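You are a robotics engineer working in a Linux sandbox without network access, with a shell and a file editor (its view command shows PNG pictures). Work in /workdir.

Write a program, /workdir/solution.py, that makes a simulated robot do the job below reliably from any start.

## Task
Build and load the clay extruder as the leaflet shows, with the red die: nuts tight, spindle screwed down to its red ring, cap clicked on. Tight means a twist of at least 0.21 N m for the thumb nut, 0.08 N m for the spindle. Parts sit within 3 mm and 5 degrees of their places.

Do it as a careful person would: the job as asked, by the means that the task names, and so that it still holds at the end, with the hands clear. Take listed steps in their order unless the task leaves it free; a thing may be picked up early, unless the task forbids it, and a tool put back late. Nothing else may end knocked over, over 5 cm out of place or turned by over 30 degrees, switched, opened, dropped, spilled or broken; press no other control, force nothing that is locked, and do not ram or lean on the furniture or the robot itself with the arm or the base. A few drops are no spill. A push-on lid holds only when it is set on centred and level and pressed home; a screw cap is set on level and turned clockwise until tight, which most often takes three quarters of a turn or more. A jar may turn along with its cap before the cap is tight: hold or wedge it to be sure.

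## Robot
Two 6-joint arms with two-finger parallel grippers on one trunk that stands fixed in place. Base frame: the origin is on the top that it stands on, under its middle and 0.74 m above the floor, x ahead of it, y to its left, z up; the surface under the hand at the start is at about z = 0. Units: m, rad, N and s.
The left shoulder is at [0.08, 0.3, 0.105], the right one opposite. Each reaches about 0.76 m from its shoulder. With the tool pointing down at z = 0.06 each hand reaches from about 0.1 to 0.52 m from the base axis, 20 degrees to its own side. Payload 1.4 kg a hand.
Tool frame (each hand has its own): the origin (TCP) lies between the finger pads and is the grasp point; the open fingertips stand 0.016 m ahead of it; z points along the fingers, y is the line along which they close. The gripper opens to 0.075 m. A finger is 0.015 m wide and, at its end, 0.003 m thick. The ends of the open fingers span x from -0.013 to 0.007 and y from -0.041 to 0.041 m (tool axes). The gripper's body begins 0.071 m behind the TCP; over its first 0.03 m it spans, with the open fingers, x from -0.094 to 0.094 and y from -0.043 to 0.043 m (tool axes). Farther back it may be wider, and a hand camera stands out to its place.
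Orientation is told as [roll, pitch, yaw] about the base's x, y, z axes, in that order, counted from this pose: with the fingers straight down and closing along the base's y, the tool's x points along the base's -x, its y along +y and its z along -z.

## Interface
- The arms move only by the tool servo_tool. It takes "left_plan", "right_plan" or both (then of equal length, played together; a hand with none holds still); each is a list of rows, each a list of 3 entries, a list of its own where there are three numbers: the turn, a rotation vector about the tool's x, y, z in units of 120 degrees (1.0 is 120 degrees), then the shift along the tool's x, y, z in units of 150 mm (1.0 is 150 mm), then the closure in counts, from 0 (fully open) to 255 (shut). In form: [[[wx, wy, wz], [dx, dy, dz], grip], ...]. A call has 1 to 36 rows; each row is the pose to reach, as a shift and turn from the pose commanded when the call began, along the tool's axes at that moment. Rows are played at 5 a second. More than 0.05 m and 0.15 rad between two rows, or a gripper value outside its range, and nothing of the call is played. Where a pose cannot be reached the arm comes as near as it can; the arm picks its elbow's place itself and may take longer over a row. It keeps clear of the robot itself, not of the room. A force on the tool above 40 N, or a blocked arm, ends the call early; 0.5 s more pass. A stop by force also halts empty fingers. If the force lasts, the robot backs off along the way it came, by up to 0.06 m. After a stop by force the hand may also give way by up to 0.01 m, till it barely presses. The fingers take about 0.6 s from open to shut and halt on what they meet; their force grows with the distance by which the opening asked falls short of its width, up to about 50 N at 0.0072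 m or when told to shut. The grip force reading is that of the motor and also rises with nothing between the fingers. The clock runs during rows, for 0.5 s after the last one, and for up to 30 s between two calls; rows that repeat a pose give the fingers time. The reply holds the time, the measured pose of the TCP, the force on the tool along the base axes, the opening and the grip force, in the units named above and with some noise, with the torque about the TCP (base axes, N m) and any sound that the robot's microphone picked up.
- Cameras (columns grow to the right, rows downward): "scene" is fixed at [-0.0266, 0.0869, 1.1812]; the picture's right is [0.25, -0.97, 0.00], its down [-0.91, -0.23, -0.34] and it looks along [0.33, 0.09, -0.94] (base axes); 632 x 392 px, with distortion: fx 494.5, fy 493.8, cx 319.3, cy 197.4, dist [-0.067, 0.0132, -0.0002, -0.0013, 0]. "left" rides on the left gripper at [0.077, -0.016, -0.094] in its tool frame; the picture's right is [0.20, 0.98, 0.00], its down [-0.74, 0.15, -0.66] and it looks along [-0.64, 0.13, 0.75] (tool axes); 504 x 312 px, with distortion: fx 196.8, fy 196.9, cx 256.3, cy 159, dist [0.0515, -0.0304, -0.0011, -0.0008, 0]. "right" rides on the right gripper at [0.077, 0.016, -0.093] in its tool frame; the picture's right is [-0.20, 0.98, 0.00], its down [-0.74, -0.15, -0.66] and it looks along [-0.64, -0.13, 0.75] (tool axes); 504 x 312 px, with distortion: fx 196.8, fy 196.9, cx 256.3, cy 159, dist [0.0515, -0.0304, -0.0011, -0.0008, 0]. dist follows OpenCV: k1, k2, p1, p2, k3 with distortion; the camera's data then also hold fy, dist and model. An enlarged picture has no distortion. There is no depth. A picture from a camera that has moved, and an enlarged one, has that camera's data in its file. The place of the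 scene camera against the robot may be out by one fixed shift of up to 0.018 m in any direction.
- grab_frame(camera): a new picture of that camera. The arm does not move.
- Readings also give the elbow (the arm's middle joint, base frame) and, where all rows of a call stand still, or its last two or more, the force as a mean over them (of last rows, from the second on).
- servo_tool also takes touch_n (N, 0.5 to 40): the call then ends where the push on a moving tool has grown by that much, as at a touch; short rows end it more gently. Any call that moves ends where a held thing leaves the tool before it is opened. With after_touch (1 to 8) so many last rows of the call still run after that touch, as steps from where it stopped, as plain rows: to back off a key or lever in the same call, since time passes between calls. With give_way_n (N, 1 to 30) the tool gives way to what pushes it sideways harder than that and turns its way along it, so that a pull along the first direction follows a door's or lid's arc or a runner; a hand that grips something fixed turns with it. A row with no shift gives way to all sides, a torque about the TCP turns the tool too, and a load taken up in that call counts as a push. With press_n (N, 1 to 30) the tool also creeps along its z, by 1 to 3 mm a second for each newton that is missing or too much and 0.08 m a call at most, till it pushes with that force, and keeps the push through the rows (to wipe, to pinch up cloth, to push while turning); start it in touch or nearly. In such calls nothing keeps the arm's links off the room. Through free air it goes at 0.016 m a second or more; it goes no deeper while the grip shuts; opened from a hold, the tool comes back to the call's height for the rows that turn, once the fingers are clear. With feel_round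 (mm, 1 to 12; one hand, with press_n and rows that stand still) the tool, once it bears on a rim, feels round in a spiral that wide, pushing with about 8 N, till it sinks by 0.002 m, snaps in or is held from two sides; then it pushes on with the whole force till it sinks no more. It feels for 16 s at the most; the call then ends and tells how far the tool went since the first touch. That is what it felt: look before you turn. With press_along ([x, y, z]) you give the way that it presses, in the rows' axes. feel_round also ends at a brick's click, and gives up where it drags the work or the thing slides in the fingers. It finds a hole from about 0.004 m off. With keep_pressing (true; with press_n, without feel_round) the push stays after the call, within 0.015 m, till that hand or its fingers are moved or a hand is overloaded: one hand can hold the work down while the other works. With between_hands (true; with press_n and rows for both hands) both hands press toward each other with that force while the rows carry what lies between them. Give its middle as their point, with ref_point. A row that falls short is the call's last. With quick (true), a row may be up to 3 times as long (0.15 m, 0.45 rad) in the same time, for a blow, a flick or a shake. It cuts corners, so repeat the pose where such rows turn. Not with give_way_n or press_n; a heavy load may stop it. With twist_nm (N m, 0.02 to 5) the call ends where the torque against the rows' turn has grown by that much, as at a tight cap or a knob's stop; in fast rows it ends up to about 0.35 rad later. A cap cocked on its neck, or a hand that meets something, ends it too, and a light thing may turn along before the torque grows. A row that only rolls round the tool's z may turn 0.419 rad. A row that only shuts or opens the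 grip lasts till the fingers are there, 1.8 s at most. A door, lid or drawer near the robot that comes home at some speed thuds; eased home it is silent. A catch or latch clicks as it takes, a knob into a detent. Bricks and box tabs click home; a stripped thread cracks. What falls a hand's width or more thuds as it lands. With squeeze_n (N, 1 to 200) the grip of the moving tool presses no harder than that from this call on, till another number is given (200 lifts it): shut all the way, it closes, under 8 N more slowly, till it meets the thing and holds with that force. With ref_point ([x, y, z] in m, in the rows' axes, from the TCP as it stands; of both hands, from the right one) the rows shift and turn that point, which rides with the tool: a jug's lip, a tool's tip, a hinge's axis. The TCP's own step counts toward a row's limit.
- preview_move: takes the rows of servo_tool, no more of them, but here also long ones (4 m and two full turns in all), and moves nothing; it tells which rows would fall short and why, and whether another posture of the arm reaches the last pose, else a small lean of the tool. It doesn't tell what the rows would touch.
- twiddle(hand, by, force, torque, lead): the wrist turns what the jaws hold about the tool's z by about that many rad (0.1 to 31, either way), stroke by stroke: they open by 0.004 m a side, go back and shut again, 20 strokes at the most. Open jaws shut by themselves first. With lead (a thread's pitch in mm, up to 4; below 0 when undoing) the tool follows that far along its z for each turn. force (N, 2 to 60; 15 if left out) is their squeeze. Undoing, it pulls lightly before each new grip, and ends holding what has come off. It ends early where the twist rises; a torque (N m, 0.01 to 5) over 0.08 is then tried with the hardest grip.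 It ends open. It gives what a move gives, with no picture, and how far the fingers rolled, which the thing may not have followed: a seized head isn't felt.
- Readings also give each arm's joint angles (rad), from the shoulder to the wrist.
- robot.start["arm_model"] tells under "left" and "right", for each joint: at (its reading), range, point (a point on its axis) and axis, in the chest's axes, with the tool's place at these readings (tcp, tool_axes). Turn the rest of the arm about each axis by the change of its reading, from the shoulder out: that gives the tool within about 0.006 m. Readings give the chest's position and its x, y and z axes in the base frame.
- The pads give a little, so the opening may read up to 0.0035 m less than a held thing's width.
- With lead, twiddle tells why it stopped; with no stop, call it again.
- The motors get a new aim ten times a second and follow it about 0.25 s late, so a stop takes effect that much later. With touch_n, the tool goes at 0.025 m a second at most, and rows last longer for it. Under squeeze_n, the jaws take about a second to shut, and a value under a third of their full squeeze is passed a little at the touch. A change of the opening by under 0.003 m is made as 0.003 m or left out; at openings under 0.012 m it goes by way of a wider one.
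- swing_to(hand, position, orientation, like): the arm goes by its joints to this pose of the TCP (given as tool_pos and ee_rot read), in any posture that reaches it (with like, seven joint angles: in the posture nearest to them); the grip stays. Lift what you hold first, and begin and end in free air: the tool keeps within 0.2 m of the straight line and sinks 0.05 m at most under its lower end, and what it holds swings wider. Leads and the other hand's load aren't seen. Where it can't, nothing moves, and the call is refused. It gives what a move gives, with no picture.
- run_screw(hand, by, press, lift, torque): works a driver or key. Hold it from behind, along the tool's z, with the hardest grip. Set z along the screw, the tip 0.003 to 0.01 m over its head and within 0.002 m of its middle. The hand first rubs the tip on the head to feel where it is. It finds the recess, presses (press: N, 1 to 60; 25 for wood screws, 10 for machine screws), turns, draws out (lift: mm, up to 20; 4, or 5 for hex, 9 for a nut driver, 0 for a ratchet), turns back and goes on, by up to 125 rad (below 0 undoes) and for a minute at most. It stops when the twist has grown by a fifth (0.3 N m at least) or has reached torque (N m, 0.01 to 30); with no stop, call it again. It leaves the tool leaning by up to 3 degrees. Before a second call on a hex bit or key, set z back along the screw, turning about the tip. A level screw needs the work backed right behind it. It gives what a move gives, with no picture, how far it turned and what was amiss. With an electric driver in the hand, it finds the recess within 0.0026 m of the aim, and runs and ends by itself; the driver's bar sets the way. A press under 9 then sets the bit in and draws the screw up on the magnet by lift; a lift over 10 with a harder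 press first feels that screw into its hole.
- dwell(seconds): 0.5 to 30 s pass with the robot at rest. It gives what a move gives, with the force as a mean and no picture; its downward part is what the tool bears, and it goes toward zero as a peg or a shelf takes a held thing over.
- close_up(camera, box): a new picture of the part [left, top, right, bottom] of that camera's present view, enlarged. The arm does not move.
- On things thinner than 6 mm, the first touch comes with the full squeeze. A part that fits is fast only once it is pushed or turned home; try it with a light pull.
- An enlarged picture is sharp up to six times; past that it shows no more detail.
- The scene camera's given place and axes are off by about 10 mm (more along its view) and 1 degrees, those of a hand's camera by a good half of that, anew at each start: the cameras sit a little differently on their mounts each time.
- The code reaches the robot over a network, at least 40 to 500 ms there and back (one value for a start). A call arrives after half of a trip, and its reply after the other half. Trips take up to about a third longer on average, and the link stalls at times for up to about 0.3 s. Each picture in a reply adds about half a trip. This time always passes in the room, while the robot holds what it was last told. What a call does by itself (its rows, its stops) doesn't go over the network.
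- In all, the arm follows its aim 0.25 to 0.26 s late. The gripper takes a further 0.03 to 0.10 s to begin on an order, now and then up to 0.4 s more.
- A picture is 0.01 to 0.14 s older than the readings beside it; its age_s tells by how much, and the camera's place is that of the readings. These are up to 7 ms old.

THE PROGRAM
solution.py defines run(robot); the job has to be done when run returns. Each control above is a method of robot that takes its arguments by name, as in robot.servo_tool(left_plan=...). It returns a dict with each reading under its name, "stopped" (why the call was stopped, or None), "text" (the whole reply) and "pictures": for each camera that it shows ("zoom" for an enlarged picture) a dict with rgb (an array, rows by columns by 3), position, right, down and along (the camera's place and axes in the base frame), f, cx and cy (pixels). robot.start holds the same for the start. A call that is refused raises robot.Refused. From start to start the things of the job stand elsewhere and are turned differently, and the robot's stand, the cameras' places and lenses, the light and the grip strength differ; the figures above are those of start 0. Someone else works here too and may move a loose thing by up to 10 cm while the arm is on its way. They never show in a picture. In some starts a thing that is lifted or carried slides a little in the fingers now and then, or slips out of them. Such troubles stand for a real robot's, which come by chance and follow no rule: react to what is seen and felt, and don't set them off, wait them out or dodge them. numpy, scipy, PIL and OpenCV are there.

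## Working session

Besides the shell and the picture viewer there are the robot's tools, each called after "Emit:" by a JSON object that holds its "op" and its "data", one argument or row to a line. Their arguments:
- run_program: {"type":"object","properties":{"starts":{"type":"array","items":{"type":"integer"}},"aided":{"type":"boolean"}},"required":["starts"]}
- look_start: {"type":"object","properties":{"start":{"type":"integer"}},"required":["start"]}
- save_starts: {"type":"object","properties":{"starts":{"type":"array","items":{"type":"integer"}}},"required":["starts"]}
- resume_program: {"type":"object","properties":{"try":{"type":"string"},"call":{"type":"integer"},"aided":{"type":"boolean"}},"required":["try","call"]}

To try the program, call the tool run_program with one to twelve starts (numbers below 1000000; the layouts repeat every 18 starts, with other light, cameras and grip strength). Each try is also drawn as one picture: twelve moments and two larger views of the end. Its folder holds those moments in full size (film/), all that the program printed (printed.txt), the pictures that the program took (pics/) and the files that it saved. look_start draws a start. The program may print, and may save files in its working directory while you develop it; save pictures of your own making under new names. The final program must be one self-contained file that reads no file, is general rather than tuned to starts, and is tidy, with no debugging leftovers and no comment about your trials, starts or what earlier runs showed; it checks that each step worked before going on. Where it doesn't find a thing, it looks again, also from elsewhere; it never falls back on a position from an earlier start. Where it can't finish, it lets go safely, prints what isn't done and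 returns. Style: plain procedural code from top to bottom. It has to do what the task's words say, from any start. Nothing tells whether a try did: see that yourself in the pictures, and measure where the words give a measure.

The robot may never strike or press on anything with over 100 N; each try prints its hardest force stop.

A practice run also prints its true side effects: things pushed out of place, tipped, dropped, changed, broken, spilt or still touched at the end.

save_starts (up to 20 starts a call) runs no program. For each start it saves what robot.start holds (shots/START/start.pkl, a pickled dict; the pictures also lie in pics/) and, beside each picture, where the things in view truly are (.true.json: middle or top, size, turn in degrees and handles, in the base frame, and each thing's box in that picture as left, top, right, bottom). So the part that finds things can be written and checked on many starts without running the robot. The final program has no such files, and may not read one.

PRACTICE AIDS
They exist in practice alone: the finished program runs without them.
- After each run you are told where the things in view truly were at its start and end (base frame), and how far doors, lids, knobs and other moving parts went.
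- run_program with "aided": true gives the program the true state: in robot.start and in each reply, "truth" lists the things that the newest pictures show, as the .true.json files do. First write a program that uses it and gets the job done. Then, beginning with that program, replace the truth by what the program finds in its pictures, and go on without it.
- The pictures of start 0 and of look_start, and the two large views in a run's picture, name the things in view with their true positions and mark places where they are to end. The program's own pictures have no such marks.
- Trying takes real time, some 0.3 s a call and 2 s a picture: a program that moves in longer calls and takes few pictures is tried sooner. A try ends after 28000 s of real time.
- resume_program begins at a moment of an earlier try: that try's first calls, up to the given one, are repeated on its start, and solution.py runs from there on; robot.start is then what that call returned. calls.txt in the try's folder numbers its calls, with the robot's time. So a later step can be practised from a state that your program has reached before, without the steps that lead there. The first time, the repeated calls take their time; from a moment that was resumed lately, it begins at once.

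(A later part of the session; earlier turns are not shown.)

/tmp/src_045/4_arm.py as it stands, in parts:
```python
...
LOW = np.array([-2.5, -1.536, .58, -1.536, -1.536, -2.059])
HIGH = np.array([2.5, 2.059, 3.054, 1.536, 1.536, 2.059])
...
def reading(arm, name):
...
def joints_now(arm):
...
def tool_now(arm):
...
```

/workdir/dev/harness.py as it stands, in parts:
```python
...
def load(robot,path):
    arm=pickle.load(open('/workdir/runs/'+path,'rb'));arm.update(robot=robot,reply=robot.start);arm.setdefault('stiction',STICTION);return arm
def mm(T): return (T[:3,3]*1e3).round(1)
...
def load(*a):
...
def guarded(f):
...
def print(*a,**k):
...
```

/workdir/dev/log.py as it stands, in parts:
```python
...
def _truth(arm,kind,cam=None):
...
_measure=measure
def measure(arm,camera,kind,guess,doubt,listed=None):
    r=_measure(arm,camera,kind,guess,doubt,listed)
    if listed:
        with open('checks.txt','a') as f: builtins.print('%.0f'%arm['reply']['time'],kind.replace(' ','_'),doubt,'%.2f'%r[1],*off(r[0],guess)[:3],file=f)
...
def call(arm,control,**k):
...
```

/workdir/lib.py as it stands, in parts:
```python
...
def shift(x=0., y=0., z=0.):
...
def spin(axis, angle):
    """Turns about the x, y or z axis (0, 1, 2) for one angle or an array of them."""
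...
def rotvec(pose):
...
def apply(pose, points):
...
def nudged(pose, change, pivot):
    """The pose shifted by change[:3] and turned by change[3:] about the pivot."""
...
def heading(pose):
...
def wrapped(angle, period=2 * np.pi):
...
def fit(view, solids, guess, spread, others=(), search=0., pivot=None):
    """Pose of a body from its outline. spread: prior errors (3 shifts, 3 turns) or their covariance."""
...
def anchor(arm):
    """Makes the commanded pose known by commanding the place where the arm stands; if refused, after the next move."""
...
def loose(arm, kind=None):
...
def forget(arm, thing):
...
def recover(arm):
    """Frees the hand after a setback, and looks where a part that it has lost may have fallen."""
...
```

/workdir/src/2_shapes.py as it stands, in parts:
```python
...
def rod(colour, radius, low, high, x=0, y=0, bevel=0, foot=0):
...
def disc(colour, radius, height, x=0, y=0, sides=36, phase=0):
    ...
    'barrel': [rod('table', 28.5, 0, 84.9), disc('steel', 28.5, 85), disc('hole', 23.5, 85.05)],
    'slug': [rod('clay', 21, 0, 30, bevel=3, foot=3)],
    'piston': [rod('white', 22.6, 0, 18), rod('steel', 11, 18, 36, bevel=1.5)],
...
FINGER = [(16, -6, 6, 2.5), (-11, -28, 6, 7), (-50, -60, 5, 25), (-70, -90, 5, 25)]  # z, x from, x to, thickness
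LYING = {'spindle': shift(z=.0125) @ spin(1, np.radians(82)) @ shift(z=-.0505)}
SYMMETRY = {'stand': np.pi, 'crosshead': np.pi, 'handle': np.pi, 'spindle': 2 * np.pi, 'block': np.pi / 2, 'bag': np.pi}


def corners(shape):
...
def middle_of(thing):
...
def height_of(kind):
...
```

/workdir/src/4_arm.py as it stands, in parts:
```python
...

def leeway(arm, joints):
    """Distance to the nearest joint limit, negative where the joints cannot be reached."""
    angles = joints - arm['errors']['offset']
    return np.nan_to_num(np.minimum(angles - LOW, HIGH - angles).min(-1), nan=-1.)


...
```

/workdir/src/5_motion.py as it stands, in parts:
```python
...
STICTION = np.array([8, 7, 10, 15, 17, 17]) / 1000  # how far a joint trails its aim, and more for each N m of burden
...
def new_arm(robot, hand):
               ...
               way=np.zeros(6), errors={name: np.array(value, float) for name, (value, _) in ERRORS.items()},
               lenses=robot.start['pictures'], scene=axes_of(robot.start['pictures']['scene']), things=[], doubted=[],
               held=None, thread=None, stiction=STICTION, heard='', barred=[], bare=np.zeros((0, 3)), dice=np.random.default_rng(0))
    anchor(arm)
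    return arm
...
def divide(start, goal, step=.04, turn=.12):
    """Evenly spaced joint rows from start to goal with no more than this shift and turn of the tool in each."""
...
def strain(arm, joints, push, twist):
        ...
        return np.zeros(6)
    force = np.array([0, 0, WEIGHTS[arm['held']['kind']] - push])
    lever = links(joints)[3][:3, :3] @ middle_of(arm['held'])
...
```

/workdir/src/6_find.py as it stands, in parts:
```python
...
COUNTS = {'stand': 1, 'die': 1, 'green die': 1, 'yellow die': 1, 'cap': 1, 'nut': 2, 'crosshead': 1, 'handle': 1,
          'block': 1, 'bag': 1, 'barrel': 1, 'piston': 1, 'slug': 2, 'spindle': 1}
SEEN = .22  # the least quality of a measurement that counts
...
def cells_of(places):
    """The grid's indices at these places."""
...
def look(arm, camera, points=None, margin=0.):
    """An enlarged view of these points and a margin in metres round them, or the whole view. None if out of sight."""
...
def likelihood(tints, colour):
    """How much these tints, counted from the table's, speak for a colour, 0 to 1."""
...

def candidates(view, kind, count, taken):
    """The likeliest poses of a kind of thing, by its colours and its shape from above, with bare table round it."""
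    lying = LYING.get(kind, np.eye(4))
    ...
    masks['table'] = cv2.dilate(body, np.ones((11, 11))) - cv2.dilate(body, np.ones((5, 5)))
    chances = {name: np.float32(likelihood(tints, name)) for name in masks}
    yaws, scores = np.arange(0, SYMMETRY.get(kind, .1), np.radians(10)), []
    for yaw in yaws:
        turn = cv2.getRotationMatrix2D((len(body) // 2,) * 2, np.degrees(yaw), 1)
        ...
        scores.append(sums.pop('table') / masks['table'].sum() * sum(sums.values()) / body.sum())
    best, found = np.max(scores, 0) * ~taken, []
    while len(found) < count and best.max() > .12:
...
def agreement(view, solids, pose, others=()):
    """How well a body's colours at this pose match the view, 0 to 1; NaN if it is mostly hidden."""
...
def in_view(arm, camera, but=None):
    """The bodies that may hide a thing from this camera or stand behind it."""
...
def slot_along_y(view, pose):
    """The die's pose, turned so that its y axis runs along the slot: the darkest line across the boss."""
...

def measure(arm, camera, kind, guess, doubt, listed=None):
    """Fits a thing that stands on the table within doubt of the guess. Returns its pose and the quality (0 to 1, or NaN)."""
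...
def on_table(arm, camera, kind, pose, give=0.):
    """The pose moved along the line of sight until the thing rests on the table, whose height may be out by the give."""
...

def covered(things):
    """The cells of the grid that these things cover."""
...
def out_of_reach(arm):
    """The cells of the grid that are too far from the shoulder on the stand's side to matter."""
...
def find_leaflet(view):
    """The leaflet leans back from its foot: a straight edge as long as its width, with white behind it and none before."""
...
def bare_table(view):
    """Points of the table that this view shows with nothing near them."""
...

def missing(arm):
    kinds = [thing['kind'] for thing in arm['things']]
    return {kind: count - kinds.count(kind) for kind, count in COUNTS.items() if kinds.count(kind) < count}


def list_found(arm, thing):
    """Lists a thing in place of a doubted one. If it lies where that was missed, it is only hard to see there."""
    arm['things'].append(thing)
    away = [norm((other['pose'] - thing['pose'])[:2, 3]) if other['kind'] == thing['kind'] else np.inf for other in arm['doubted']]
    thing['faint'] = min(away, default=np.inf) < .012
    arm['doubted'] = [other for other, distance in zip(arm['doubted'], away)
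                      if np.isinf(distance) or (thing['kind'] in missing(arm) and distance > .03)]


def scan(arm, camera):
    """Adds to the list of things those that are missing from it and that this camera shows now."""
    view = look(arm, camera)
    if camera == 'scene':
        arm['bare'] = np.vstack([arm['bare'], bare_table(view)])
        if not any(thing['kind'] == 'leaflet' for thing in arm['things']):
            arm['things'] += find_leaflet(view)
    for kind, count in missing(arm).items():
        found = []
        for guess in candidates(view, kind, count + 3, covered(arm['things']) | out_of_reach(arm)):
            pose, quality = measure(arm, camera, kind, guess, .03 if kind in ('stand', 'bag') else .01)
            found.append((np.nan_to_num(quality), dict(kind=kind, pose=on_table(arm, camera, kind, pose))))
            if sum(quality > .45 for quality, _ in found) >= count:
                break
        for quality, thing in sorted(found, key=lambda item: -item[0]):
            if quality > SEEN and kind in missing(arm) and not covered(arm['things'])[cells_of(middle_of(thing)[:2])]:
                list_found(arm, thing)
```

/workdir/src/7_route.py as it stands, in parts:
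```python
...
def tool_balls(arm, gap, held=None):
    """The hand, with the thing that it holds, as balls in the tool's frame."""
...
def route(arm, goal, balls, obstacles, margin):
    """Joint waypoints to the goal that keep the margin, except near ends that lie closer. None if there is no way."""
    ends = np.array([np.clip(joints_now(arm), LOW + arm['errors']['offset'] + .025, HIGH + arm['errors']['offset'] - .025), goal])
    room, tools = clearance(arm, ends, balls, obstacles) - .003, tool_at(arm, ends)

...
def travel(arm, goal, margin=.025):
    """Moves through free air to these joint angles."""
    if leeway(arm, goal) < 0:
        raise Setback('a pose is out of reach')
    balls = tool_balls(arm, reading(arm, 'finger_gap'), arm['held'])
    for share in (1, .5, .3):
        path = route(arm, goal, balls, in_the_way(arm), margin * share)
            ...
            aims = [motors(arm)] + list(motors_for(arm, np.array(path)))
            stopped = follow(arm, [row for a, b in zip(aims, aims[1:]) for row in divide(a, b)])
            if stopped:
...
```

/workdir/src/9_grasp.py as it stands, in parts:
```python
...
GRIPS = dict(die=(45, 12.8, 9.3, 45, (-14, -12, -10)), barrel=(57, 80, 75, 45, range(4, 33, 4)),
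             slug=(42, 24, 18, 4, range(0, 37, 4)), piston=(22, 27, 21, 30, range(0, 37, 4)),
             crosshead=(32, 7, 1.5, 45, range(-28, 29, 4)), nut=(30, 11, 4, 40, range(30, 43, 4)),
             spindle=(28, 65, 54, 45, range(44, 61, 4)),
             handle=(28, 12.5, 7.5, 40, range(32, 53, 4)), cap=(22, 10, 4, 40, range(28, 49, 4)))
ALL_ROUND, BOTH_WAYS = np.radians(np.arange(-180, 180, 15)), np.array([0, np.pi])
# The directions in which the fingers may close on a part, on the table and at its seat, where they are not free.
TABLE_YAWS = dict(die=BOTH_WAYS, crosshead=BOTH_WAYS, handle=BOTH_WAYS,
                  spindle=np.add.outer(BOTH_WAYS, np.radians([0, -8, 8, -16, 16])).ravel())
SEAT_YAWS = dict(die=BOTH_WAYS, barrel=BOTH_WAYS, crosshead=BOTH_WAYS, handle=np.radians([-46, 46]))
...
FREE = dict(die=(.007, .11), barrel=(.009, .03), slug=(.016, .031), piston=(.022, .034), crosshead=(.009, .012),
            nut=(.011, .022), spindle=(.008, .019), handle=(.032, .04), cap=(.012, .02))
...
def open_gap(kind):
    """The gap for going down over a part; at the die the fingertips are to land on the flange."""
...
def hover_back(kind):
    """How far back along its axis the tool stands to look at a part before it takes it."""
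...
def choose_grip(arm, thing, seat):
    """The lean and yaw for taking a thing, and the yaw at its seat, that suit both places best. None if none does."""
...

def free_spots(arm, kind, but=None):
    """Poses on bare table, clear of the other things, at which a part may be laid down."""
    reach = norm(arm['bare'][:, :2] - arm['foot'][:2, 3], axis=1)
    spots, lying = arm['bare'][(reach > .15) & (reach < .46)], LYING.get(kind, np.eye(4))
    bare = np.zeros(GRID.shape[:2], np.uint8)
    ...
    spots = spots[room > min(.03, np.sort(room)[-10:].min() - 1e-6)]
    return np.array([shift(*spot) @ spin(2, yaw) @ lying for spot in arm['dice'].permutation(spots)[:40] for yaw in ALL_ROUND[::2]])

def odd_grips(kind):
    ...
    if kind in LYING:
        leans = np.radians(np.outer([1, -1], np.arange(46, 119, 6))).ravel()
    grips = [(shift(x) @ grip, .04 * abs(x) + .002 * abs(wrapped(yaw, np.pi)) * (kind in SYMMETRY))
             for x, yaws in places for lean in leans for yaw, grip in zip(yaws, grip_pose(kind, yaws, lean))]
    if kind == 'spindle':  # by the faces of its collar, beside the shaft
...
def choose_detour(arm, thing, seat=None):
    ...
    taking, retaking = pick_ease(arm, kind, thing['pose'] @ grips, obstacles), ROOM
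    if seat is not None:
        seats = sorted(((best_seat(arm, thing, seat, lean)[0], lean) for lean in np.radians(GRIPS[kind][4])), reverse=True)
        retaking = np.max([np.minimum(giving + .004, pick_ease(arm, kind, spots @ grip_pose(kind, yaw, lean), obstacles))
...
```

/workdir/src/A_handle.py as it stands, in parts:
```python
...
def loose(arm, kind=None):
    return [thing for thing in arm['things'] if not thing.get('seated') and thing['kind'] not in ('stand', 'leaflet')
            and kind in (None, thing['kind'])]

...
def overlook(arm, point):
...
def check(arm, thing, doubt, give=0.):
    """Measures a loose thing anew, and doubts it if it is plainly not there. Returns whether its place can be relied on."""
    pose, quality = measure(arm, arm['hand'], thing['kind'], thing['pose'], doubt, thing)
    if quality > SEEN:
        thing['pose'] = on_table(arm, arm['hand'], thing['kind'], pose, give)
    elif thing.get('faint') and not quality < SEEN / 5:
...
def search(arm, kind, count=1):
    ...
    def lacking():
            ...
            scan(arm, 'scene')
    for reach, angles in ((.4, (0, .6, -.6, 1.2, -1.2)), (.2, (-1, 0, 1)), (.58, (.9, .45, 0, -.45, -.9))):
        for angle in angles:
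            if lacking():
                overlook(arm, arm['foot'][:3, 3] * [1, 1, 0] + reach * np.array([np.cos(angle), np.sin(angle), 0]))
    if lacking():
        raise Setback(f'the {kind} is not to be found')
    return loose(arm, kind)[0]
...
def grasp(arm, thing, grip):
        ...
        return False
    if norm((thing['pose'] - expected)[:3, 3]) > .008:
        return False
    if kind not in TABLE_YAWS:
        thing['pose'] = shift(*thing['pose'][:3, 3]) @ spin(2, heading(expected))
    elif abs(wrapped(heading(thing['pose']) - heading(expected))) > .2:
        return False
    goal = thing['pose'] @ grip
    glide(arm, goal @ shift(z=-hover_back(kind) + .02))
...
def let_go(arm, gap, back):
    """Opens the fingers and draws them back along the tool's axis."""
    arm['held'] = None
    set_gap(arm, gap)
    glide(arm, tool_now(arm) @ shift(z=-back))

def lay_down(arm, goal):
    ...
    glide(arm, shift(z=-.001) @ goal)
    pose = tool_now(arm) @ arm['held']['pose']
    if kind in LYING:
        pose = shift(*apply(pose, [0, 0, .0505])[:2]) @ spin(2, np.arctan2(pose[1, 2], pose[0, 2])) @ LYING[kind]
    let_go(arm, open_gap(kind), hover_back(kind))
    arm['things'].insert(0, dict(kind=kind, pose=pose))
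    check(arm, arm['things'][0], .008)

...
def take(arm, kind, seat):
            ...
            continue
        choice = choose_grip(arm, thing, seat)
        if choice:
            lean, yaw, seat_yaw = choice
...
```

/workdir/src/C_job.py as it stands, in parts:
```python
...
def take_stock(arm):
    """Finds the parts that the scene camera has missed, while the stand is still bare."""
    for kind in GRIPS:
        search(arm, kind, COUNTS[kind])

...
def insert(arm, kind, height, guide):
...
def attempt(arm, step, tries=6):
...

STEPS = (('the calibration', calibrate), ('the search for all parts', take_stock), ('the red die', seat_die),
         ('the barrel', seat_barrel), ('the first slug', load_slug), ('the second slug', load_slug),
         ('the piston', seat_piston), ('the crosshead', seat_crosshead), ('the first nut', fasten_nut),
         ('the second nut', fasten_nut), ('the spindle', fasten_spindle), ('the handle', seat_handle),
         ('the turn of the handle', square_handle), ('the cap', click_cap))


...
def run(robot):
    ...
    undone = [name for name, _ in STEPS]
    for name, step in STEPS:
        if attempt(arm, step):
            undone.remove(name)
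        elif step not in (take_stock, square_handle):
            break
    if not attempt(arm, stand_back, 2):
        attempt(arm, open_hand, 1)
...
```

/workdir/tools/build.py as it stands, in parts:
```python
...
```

View /tmp/m.png

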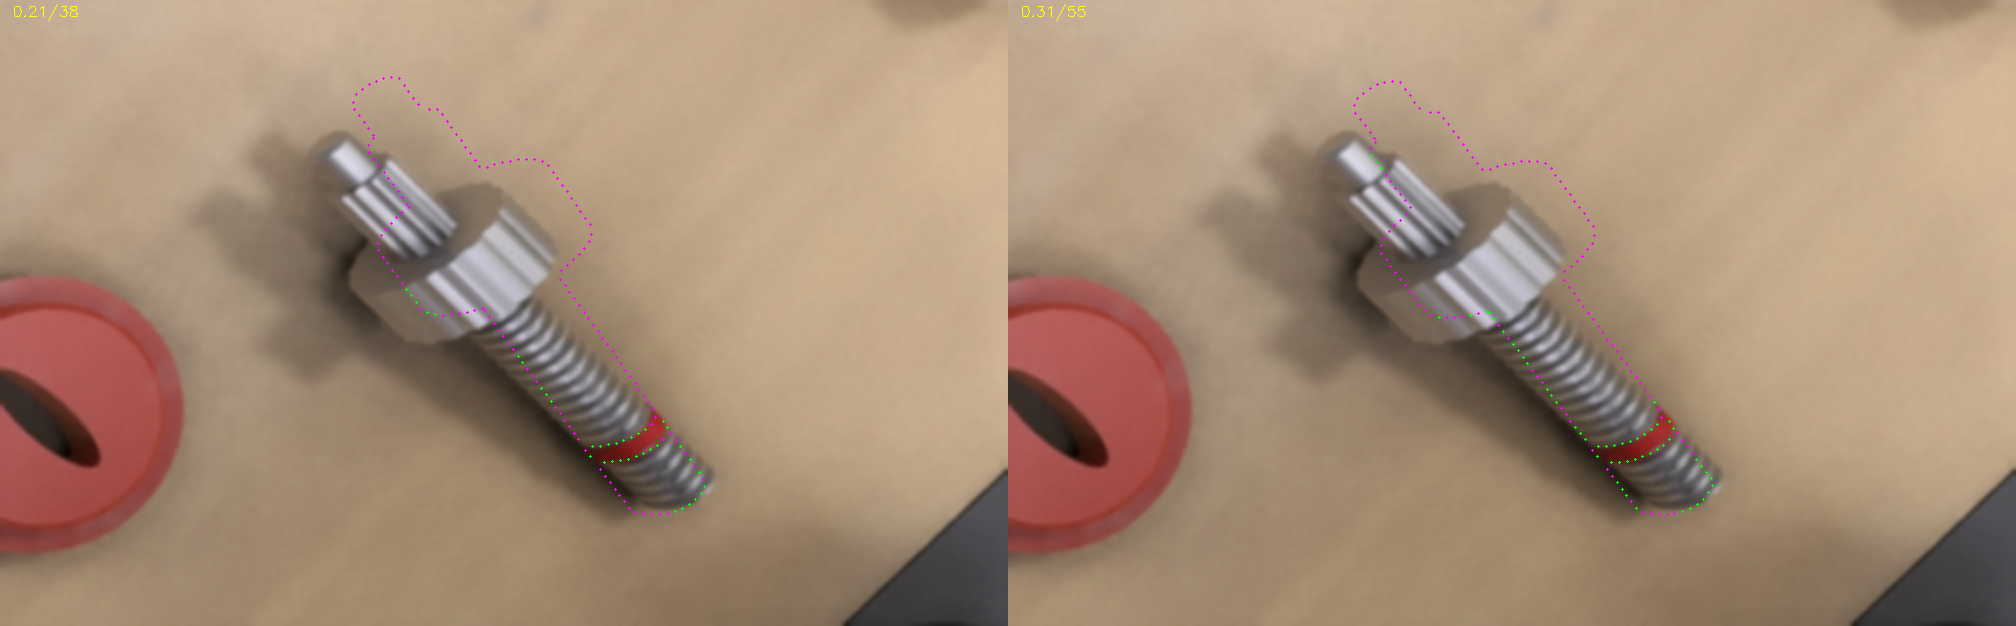

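```bash
cd /workdir && cp -r src old/src_051
cat > /tmp/e.py <<'E'
import sys;sys.path.insert(0,'tools');from sub import sub
# shapes
sub('src/2_shapes.py',"""    'slug': [rod('clay', 21, 0, 30, bevel=3, foot=3)],""","""    'tipped barrel': [rod('steel', 28.5, 0, 85), disc('hole', 23.5, 0), disc('hole', 23.5, 85.05)],
    'slug': [rod('clay', 21, 0, 30, bevel=3, foot=3)],""")
sub('src/2_shapes.py',"""LYING = {'spindle': shift(z=.0125) @ spin(1, np.radians(82)) @ shift(z=-.0505)}
SYMMETRY = {'stand': np.pi, 'crosshead': np.pi, 'handle': np.pi, 'spindle': 2 * np.pi, 'block': np.pi / 2, 'bag': np.pi}
""","""# A part that has fallen on its side counts as a kind of its own until it is stood up again.
TIPPED = {'tipped ' + kind: kind for kind in ('barrel', 'slug', 'piston', 'nut', 'cap')}
SHAPES = {**{tipped: SHAPES[kind] for tipped, kind in TIPPED.items()}, **SHAPES}
LYING = {kind: shift(z=height / 1000) @ spin(1, np.radians(tilt)) @ shift(z=-middle / 1000) for kind, height, tilt, middle in (
    ('spindle', 12.5, 82, 50.5), ('tipped barrel', 28.5, 90, 42.5), ('tipped slug', 21, 90, 15), ('tipped piston', 22.6, 90, 18),
    ('tipped nut', 14.7, 90, 8), ('tipped cap', 11, 90, 8.5))}
SYMMETRY = dict(dict.fromkeys(LYING, 2 * np.pi), stand=np.pi, crosshead=np.pi, handle=np.pi, block=np.pi / 2, bag=np.pi)


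def upright(kind):
    return TIPPED.get(kind, kind)
""")
# arm limits
sub('src/4_arm.py','''def leeway(arm, joints):
    """Distance to the nearest joint limit, negative where the joints cannot be reached."""
    angles = joints - arm['errors']['offset']
    return np.nan_to_num(np.minimum(angles - LOW, HIGH - angles).min(-1), nan=-1.)
''','''def limits(arm):
    """The least and the greatest joint angles; the shoulder stays short of the mast, behind which the hand would be trapped."""
    low, high = LOW + arm['errors']['offset'], HIGH + arm['errors']['offset']
    low[0], high[0] = (-1.7, high[0]) if arm['hand'] == 'left' else (low[0], 1.7)
    return low, high


def leeway(arm, joints):
    """Distance to the nearest joint limit, negative where the joints cannot be reached."""
    low, high = limits(arm)
    return np.nan_to_num(np.minimum(joints - low, high - joints).min(-1), nan=-1.)
''')
sub('src/7_route.py',"""    ends = np.array([np.clip(joints_now(arm), LOW + arm['errors']['offset'] + .025, HIGH + arm['errors']['offset'] - .025), goal])
""","""    low, high = limits(arm)
    ends = np.array([np.clip(joints_now(arm), low + .025, high - .025), goal])
""")
sub('src/7_route.py','''    """Moves through free air to these joint angles."""''','''    """Moves through free air to these joint angles, at half the speed with a part in the hand."""''')
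sub('src/7_route.py',"""    balls = tool_balls(arm, reading(arm, 'finger_gap'), arm['held'])
    for share""","""    balls, pace = tool_balls(arm, reading(arm, 'finger_gap'), arm['held']), (.02, .06) if arm['held'] else (.04, .12)
    for share""")
sub('src/7_route.py',"for row in divide(a, b)])","for row in divide(a, b, *pace)])")
sub('src/5_motion.py',"WEIGHTS[arm['held']['kind']]","WEIGHTS[upright(arm['held']['kind'])]")
sub('src/5_motion.py',"""things=[], doubted=[],
               held=None, thread=None, stiction=STICTION, heard='', barred=[], bare=np.zeros((0, 3)), dice=np.random.default_rng(0))""",
"""things=[], doubted=[],
               fallen=set(), bare=np.zeros((0, 3)), held=None, thread=None, stiction=STICTION, heard='', barred=[],
               dice=np.random.default_rng(0))""")
# finding
sub('src/6_find.py','''def candidates(view, kind, count, taken):
    """The likeliest poses of a kind of thing, by its colours and its shape from above, with bare table round it."""''',
'''def candidates(view, kind, count, allowed, ground):
    """The likeliest poses of a kind of thing in the allowed cells: by its colours from above, with table or ground round it."""''')
sub('src/6_find.py',"""    chances = {name: np.float32(likelihood(tints, name)) for name in masks}
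""","""    chances = {name: np.float32(likelihood(tints, name)) for name in masks}
    chances['table'] = np.maximum(chances['table'], ground * (1 - np.max(list(chances.values()), 0)))
""")
sub('src/6_find.py',"np.max(scores, 0) * ~taken, []","np.max(scores, 0) * allowed, []")
s=open('src/6_find.py').read()
a,b=s.index('def measure('),s.index('def covered(')
s=s[:a]+'''def on_table(view, kind, pose, low=0., high=0.):
    """The pose made level and moved along the line of sight until the thing rests on a top between these heights."""
    lying, eye = LYING.get(kind, np.eye(4)), view['pose'][:3, 3]
    foot = pose @ inverse(lying)
    place = eye + (foot[:3, 3] - eye) * (eye[2] - np.clip(foot[2, 3], low, high)) / (eye[2] - foot[2, 3])
    return shift(*place) @ spin(2, heading(foot)) @ lying


def measure(arm, camera, kind, guess, doubt, listed=None, give=0.):
    """Fits a thing within doubt of the guess. Returns its pose and the quality: 0 to 1, or NaN if it is hidden.

    It is taken to rest on the table, whose height may be out by the give, unless it has fallen against another thing
    and fits clearly better raised or tilted.
    """
    shape, others, thing = SHAPES[kind], in_view(arm, camera, listed), dict(kind=kind, pose=guess)
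    view = look(arm, camera, apply(guess, corners(shape)), doubt + .008)
    if view is None:
        return guess, np.nan

    def fitted(start, height, tilt):
        spread = [doubt + .002, doubt + .002, height, tilt, tilt, .15 if kind in SYMMETRY else 1e-3]
        found = fit(view, shape, start, spread, others, search=doubt)
        found = fit(view, shape, found['pose'], spread, others, search=.003)
        if listed or kind == 'bag':
            found = fit(dict(view, lenient=.6), shape, found['pose'], spread, others)
        return found['pose'], found['score'] * agreement(view, shape, found['pose'], others) * min(1, found['count'] / 25)

    fits = []
    for turn in (0, -.1, .1) if kind in SYMMETRY else (0,):
        start = nudged(on_table(view, kind, guess, -give, give), np.r_[0, 0, 0, 0, 0, turn], middle_of(thing))
        pose, quality = fitted(start, .015 if camera == 'scene' else .002, .01)
        fits.append((on_table(view, kind, pose, -give, give), quality))
        if not quality < .5:
            break
    if upright(kind) in arm['fallen'] and (covered([thing]) & covered([other for other in arm['things'] if other is not listed])).any():
        for start in [guess] + [on_table(view, kind, guess, top, top) for top in (.006, .016, .033, .05)]:
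            pose, quality = fitted(start, .008, .2)
            if apply(pose, corners(shape))[:, 2].min() > -.004 and quality > SEEN + .15:
                fits.append((pose, quality - .15))
    pose, quality = max(fits, key=lambda found: np.nan_to_num(found[1], nan=SEEN))
    return slot_along_y(view, pose) if kind == 'die' else pose, quality


'''+s[b:]
a=s.index('def missing(')
s=s[:a]+'''def missing(arm):
    kinds = [upright(thing['kind']) for thing in arm['things']]
    return {kind: count - kinds.count(kind) for kind, count in COUNTS.items() if kinds.count(kind) < count}


def list_found(arm, thing):
    """Lists a thing in place of a doubted one. If it lies where that was missed, it is only hard to see there."""
    kind = upright(thing['kind'])
    arm['things'].append(thing)
    away = [norm((other['pose'] - thing['pose'])[:2, 3]) if upright(other['kind']) == kind else np.inf for other in arm['doubted']]
    thing['faint'] = min(away, default=np.inf) < .012
    arm['doubted'] = [other for other, distance in zip(arm['doubted'], away)
                      if np.isinf(distance) or (kind in missing(arm) and distance > .03)]


def pick_out(arm, camera, view, kind, count):
    """Lists up to so many things of a kind that this view shows. One that has fallen may lie on its side, or on another thing."""
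    def taken():
        return covered([thing for thing in arm['things']
                        if kind not in arm['fallen'] or upright(thing['kind']) in (kind, 'leaflet', 'bag')])

    cover, found = covered(arm['things']), []
    ways = [(kind, ~cover, False)]
    if kind in arm['fallen']:
        ways += [(tipped, ~cover, False) for tipped in TIPPED if upright(tipped) == kind] + [(kind, cover & ~taken(), cover)]
    for way, cells, ground in ways:
        fits = []
        for guess in candidates(view, way, count + 3, cells & ~out_of_reach(arm), ground):
            fits.append(measure(arm, camera, way, guess, .03 if kind in ('stand', 'bag') else .01))
            if sum(quality > .45 for _, quality in fits) >= count:
                break
        found += [(quality, dict(kind=way, pose=pose)) for pose, quality in fits if quality > SEEN]
    for _, thing in sorted(found, key=lambda item: -item[0]):
        if kind in missing(arm) and not taken()[cells_of(middle_of(thing)[:2])]:
            list_found(arm, thing)


def scan(arm, camera):
    """Adds to the list of things those that are missing from it and that this camera shows now."""
    view = look(arm, camera)
    if camera == 'scene':
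        arm['bare'] = np.vstack([arm['bare'], bare_table(view)])
        if not any(thing['kind'] == 'leaflet' for thing in arm['things']):
            arm['things'] += find_leaflet(view)
    for kind, count in missing(arm).items():
        pick_out(arm, camera, view, kind, count)
'''
open('src/6_find.py','w').write(s)
# grips
sub('src/9_grasp.py',"""cap=(22, 10, 4, 40, range(28, 49, 4)))
""","""cap=(22, 10, 4, 40, range(28, 49, 4)))
GRIPS.update({'tipped barrel': (57, 48, 38, 45), 'tipped slug': (42, 17, 7, 4), 'tipped piston': (22, 27, 17, 30),
              'tipped nut': (30, 12, 2, 40), 'tipped cap': (22, 12, 2, 40)})
""")
sub('src/9_grasp.py',"""TABLE_YAWS = dict(die=BOTH_WAYS, crosshead=BOTH_WAYS, handle=BOTH_WAYS,
""","""TABLE_YAWS = dict(dict.fromkeys(TIPPED, BOTH_WAYS), die=BOTH_WAYS, crosshead=BOTH_WAYS, handle=BOTH_WAYS,
""")
sub('src/9_grasp.py',"""def free_spots(arm, kind, but=None):""",'''def either_end_up(kind):
    """The turns that leave a part as it is: a tipped barrel or slug may be stood on either end."""
    flip = shift(z=height_of(kind)) @ spin(1, np.pi)
    return [np.eye(4), flip] if kind in ('tipped barrel', 'tipped slug') else [np.eye(4)]


def free_spots(arm, kind, but=None):''')
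sub('src/9_grasp.py',"(reach < .46)], LYING.get(kind, np.eye(4))","(reach < .46)], LYING.get(upright(kind), np.eye(4))")
sub('src/9_grasp.py',"""    return np.array([shift(*spot) @ spin(2, yaw) @ lying for spot in arm['dice'].permutation(spots)[:40] for yaw in ALL_ROUND[::2]])""",
"""    return np.array([shift(*spot) @ spin(2, yaw) @ lying @ flip for spot in arm['dice'].permutation(spots)[:40]
                     for yaw in ALL_ROUND[::2] for flip in either_end_up(kind)])""")
sub('src/9_grasp.py',"""        leans = np.radians(np.outer([1, -1], np.arange(46, 119, 6))).ravel()
    grips = [(shift(x) @ grip, .04 * abs(x) + .002 * abs(wrapped(yaw, np.pi)) * (kind in SYMMETRY))
             for x, yaws in places for lean in leans for yaw, grip in zip(yaws, grip_pose(kind, yaws, lean))]""",
"""        leans = np.radians(np.outer([1, -1], np.arange(34, 59, 4) if kind in TIPPED else np.arange(46, 119, 6))).ravel()
    grips = [(flip @ shift(x) @ grip, .04 * abs(x) + .002 * abs(wrapped(yaw, np.pi)) * (kind in SYMMETRY)) for x, yaws in places
             for lean in leans for yaw, grip in zip(yaws, grip_pose(kind, yaws, lean)) for flip in either_end_up(kind)]""")
sub('src/9_grasp.py',"    if seat is not None:\n        seats","    if seat is not None and kind not in TIPPED:\n        seats")
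# handling
sub('src/A_handle.py',"and kind in (None, thing['kind'])]","and kind in (None, upright(thing['kind']))]")
sub('src/A_handle.py',"""thing['pose'], doubt, thing)
    if quality > SEEN:
        thing['pose'] = on_table(arm, arm['hand'], thing['kind'], pose, give)""","""thing['pose'], doubt, thing, give)
    if quality > SEEN:
        thing['pose'] = pose""")
sub('src/A_handle.py',"""    for reach, angles in ((.4, (0, .6, -.6, 1.2, -1.2)), (.2, (-1, 0, 1)), (.58, (.9, .45, 0, -.45, -.9))):
        for angle in angles:
            if lacking():
                overlook(arm, arm['foot'][:3, 3] * [1, 1, 0] + reach * np.array([np.cos(angle), np.sin(angle), 0]))
    if lacking():
""","""    for reach, angles in ((.36, (0, .6, -.6, 1.2, -1.2)), (.17, (-1, 0, 1)), (.55, (.9, .45, 0, -.45, -.9))):
        for angle in angles:
            if lacking():
                overlook(arm, apply(arm['foot'] @ spin(2, angle), [reach, 0, 0]) + arm['dice'].uniform(-.04, .04, 3))
    if lacking():
        arm['fallen'].add(kind)
""")
sub('src/A_handle.py',"""    if norm((thing['pose'] - expected)[:3, 3]) > .008:
        return False
    if kind not in TABLE_YAWS:
        thing['pose'] = shift(*thing['pose'][:3, 3]) @ spin(2, heading(expected))
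    elif abs(wrapped(heading(thing['pose']) - heading(expected))) > .2:
        return False
""","""    if kind not in TABLE_YAWS:
        thing['pose'] = thing['pose'] @ spin(2, heading(inverse(thing['pose']) @ expected))
    if norm((thing['pose'] - expected)[:3, 3]) > .008 or norm(rotvec(inverse(expected) @ thing['pose'])) > .2:
        return False
""")
sub('src/A_handle.py',"""    pose = tool_now(arm) @ arm['held']['pose']
    if kind in LYING:
        pose = shift(*apply(pose, [0, 0, .0505])[:2]) @ spin(2, np.arctan2(pose[1, 2], pose[0, 2])) @ LYING[kind]
    let_go(arm, open_gap(kind), hover_back(kind))
    arm['things'].insert(0, dict(kind=kind, pose=pose))
""","""    laid, lying = dict(kind=upright(kind), pose=tool_now(arm) @ arm['held']['pose']), LYING.get(upright(kind), np.eye(4))
    yaw = np.arctan2(*laid['pose'][1::-1, 2]) if laid['kind'] in LYING else heading(laid['pose'])
    laid['pose'] = shift(*middle_of(laid)[:2]) @ spin(2, yaw) @ lying
    let_go(arm, open_gap(kind), hover_back(kind))
    arm['things'].insert(0, laid)
""")
sub('src/A_handle.py',"    check(arm, arm['things'][0], .008)","    check(arm, laid, .008)")
sub('src/A_handle.py',"        choice = choose_grip(arm, thing, seat)\n","        choice = thing['kind'] not in TIPPED and choose_grip(arm, thing, seat)\n")
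sub('src/C_job.py',"""    for kind in GRIPS:
        search""","""    for kind in FREE:
        search""")
sub('src/C_job.py',"""        arm['held'] = None
        call(arm, 'dwell', seconds=2)""","""        arm['held'] = None
        arm['fallen'].add(upright(held['kind']))
        call(arm, 'dwell', seconds=2)""")
sub('src/C_job.py',"""STEPS = (('the calibration', calibrate), ('the search for all parts', take_stock), ('the red die', seat_die),
         ('the barrel', seat_barrel), ('the first slug', load_slug), ('the second slug', load_slug),
         ('the piston', seat_piston), ('the crosshead', seat_crosshead), ('the first nut', fasten_nut),
         ('the second nut', fasten_nut), ('the spindle', fasten_spindle), ('the handle', seat_handle),
         ('the turn of the handle', square_handle), ('the cap', click_cap))
""","""STEPS = (('the red die', seat_die), ('the barrel', seat_barrel), ('the first slug', load_slug), ('the second slug', load_slug),
         ('the piston', seat_piston), ('the crosshead', seat_crosshead), ('the first nut', fasten_nut),
         ('the second nut', fasten_nut), ('the spindle', fasten_spindle), ('the handle', seat_handle),
         ('the turn of the handle', square_handle), ('the cap', click_cap))
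""")
sub('src/C_job.py',"""    for name, step in STEPS:
        if attempt(arm, step):
            undone.remove(name)
        elif step not in (take_stock, square_handle):
            break
""","""    if attempt(arm, calibrate):
        attempt(arm, take_stock, 1)
        for name, step in STEPS:
            if attempt(arm, step):
                undone.remove(name)
            elif step is not square_handle:
                break
""")
sub('dev/log.py',"def measure(arm,camera,kind,guess,doubt,listed=None):\n    r=_measure(arm,camera,kind,guess,doubt,listed)\n","def measure(arm,camera,kind,guess,doubt,listed=None,give=0.):\n    r=_measure(arm,camera,kind,guess,doubt,listed,give)\n    if upright(kind) in arm['fallen'] and r[1]>.1: print('  fallen %.0f'%arm['reply']['time'],camera,kind,'listed'*bool(listed),'%.2f'%r[1],(middle_of(dict(kind=kind,pose=r[0]))*1e3).round(),'tilt %.0f'%np.degrees(np.arccos(np.clip(r[0][2,2],-1,1))),_truth(arm,upright(kind)) or '')\n")
sub('dev/harness.py',"arm.setdefault('stiction',STICTION)","arm.setdefault('fallen',set())")
E
python3 /tmp/e.py && python3 tools/build.py lib && python3 -c "import lib" ; cat dev/t2.py; sed -n '140,156p' runs/051_start21/calls.txt; sed -n '136,147p' runs/051_start40/calls.txt
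```

```text
import builtins
def probe(arm,thread,shut):
    regrip(arm,thread)
    if not shut: set_gap(arm,GRIPS[thread['kind']][0]/1000+.012)
    yaws=thread['yaws'];out=[]
    for yaw in np.arange(yaws[0],yaws[0]-1.5,-.09)[1:]:
        tool=thread['pose']@spin(2,yaw)@thread['grip']
        q=aims_for(arm,[tool])[0]
        s=play(arm,[q,q,q])
        out.append('%.0f:%.2f/%.1f%s'%(np.degrees(yaws[0]-heading(tool_now(arm)@inverse(thread['grip']))),reading(arm,'torque')[2],1e3*reading(arm,'finger_gap'),'!' if s else ''))
        if s: break
    look(arm,arm['hand'])
    builtins.print('shut' if shut else 'open',' '.join(out),reading(arm,'grip_force'),_truth(arm,thread['kind']))
def run(robot):
    arm=load(robot,'048_start5/state_07.pkl')
    seat = stand_of(arm) @ shift(0, POST, .181)
    start_thread(arm,'nut',seat,None)
    probe(arm,arm['thread'],True)
    regrip(arm,arm['thread'])
    screw_down(arm,arm['thread'])
    for shut in (True,False,True,True): probe(arm,arm['thread'],shut)
    leave(arm);arm['thread']=None
    seat = stand_of(arm) @ shift(z=.1655)
    start_thread(arm,'spindle',seat,seated(arm,'crosshead')[0])
    probe(arm,arm['thread'],True)
    regrip(arm,arm['thread'])
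    screw_down(arm,arm['thread'])
    for shut in (True,False,True,True): probe(arm,arm['thread'],shut)
run=guarded(run)
140 235.6 s servo_tool
141 235.9 s close_up
142 238.3 s servo_tool
143 240.0 s servo_tool
144 242.0 s servo_tool
145 244.0 s servo_tool
146 244.2 s close_up
147 248.2 s servo_tool
148 249.2 s swing_to
149 252.0 s dwell
150 254.0 s servo_tool
151 255.8 s servo_tool
152 256.1 s close_up
153 256.7 s close_up
154 257.4 s close_up
155 257.9 s close_up
156 258.4 s close_up
136 240.9 s servo_tool
137 242.6 s servo_tool
138 244.7 s servo_tool
139 245.0 s close_up
140 266.7 s servo_tool
141 267.8 s swing_to
142 270.9 s dwell
143 274.7 s servo_tool
144 276.6 s servo_tool
145 277.0 s close_up
146 277.8 s close_up
147 278.7 s close_up
```

```bash
cd /workdir && cat > dev/t2.py <<'E'
def run(robot):
    arm=load(robot,'051_start21/state_03.pkl')
    anchor(arm);forget(arm,loose(arm,'barrel')[0]);arm['grip']=255
    arm['held']=dict(kind='barrel',pose=np.eye(4))
    recover(arm)
    attempt(arm,seat_barrel,2)
run=guarded(run)
E
python3 tools/build.py dev/harness.py dev/log.py dev/t2.py
```

```text
(no output)
```

Emit:
{"op": "resume_program", "data": {
  "try": "051_start21",
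  "call": 148,
  "aided": true
}}

```text
start 21: the program ran to its end; ended at 414 s after 98 calls; force stops 0; side effects: none; picture: runs/052_start21/film.png
truly, at the start (base frame, m): strap die middle [0.174, -0.071, 0.008], turned 154.0 degrees; extruder barrel middle [0.366, 0.051, 0.043], turned 20.0 degrees; clay slug middle [0.469, -0.053, 0.015], turned -175.0 degrees; clay slug middle [0.524, -0.369, 0.015], turned -121.0 degrees; piston middle [0.439, -0.165, 0.018], turned -132.0 degrees; crosshead middle [0.288, -0.479, 0.007], turned -99.0 degrees; wing handle middle [0.29, -0.313, 0.009], turned 88.0 degrees; thumb nut middle [0.216, -0.382, 0.008], turned -29.0 degrees; thumb nut middle [0.134, -0.458, 0.008], turned -165.0 degrees; spindle middle [0.302, -0.621, 0.012], turned 11.0 degrees; lock cap middle [0.465, -0.385, 0.009], turned -67.0 degrees; bagged clay middle [0.45, 0.25, 0.043], turned -94.0 degrees; spindle block middle [0.425, -0.5, 0.017], turned -90.0 degrees; star die middle [0.255, -0.17, 0.008], turned -70.0 degrees; leaflet middle [0.623, -0.065, 0.133], turned -87.0 degrees; coil die middle [0.265, 0.01, 0.008], turned -70.0 degrees
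truly, at the end (base frame, m): strap die middle [0.36, -0.3, 0.06], turned 91.0 degrees; extruder barrel middle [0.359, -0.299, 0.105], turned 150.0 degrees; clay slug middle [0.469, -0.053, 0.015], turned -175.0 degrees; clay slug middle [0.524, -0.369, 0.015], turned -121.0 degrees; piston middle [0.439, -0.165, 0.018], turned -132.0 degrees; crosshead middle [0.288, -0.479, 0.007], turned -99.0 degrees; wing handle middle [0.29, -0.313, 0.009], turned 88.0 degrees; thumb nut middle [0.216, -0.382, 0.008], turned -29.0 degrees; thumb nut middle [0.134, -0.458, 0.008], turned -165.0 degrees; spindle middle [0.302, -0.621, 0.012], turned 11.0 degrees; lock cap middle [0.465, -0.385, 0.009], turned -67.0 degrees; star die middle [0.255, -0.17, 0.008], turned -70.0 degrees; spindle block middle [0.425, -0.5, 0.017], turned -90.0 degrees; coil die middle [0.265, 0.01, 0.008], turned -70.0 degrees; leaflet middle [0.623, -0.065, 0.133], turned -87.0 degrees
```

```bash
cd /workdir && cut -c1-200 runs/052_start21/log.txt; ls runs/052_start21/film
```

```text
  not seen yellow die kept
  not seen slug kept
  fallen 287 scene tipped barrel  0.39 [395. -54.  29.] tilt 90 [([0.393, -0.05, 0.029], 27.0, 90)]
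  fallen 287 scene tipped barrel  0.16 [ 54. 244.  28.] tilt 90 [([0.393, -0.05, 0.029], 27.0, 90)]
  not seen green die kept
  fallen 307 right tipped barrel listed 0.62 [394. -55.  28.] tilt 90 [([0.393, -0.05, 0.029], 27.0, 90)]
  fallen 316 right tipped barrel listed 0.22 [391. -46.  26.] tilt 90 [([0.393, -0.05, 0.029], 27.0, 90)]
  grasp 307 tipped barrel False lean 122 [410.9 -83.6  26. ] at 4 yaw -0  gap 75.0
  not seen green die kept
  fallen 322 right tipped barrel listed 0.60 [394. -54.  28.] tilt 90 [([0.393, -0.05, 0.029], 27.0, 90)]
  fallen 330 right tipped barrel listed 0.22 [392. -47.  26.] tilt 90 [([0.393, -0.05, 0.029], 27.0, 90)]
  held 343 tipped barrel gap 55.8 fit 0.44/148 [-9.4 -0.3 13. ] lean 121.9 side 0.1 
  grasp 322 tipped barrel True lean 122 [411.7 -84.4  26.1] at 4 yaw -0  gap 55.8
  fallen 365 right barrel listed 0.37 [119.  -7.  43.] tilt 0 [([0.117, -0.007, 0.043], -133.0, 0)]
  laid [114.8 -13.7  51.2]
  fallen 373 right barrel listed 0.69 [119.  -8.  43.] tilt 0 [([0.117, -0.007, 0.043], -133.0, 0)]
  fallen 378 right barrel listed 0.46 [118.  -8.  43.] tilt 0 [([0.117, -0.007, 0.043], -133.0, 0)]
  held 388 barrel gap 56.3 fit 0.81/125 [ 0.   0.2 14.4] lean 33.2 side -0.4 [([0.117, -0.008, 0.065], -133.0, 1)]
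  grasp 373 barrel True lean 32 [117.7  -7.7   0.7] at -0 yaw -75  gap 56.3
  held 398 barrel gap 55.8 fit 0.82/183 [-0.5  0.1 16.1] lean 32.8 side -0.6 [([0.358, -0.3, 0.134], 150.0, 1)]
  held 401 barrel gap 55.8 fit 0.83/189 [-0.5  0.1 16.2] lean 32.9 side -0.6 [([0.357, -0.301, 0.119], 150.0, 1)]
  guide stand [0.8 1.1 1.1] 0.56/92
  lower barrel n=1 sight [ 0.  -0.3 -1.4] [0.4 0.3 9.5] >4 [-0.1  0.   2.8] >-2 [-0.  -0.3 -1.4 -0.   0.1 -0. ] [ 1.2 -1.  -0.8]
  inspect barrel [ 0.4  0.9 -0.3 -0.   0.2 -0. ] 0.93/162 [([0.359, -0.299, 0.105], 150.0, 0)]
00_0s.png
01_26s.png
02_43s.png
03_73s.png
04_93s.png
05_120s.png
06_142s.png
07_196s.png
08_230s.png
09_287s.png
10_341s.png
11_414s.png
```

```bash
cd /workdir && ls runs/052_start21/fit*; python3 tools/mont.py 3 1.2 runs/052_start21/fit_*tipp*.png runs/052_start21/fit_*barre*.png
```

```text
runs/052_start21/fit_000_check_tippe_22.png
runs/052_start21/fit_001_check_tippe_22.png
runs/052_start21/fit_002_tipped barrel.png
runs/052_start21/fit_003_barrel.png
runs/052_start21/fit_004_barrel.png
runs/052_start21/fit_005_barrel.png
runs/052_start21/fit_006_guide.png
runs/052_start21/fit_007_in_barrel.png
```

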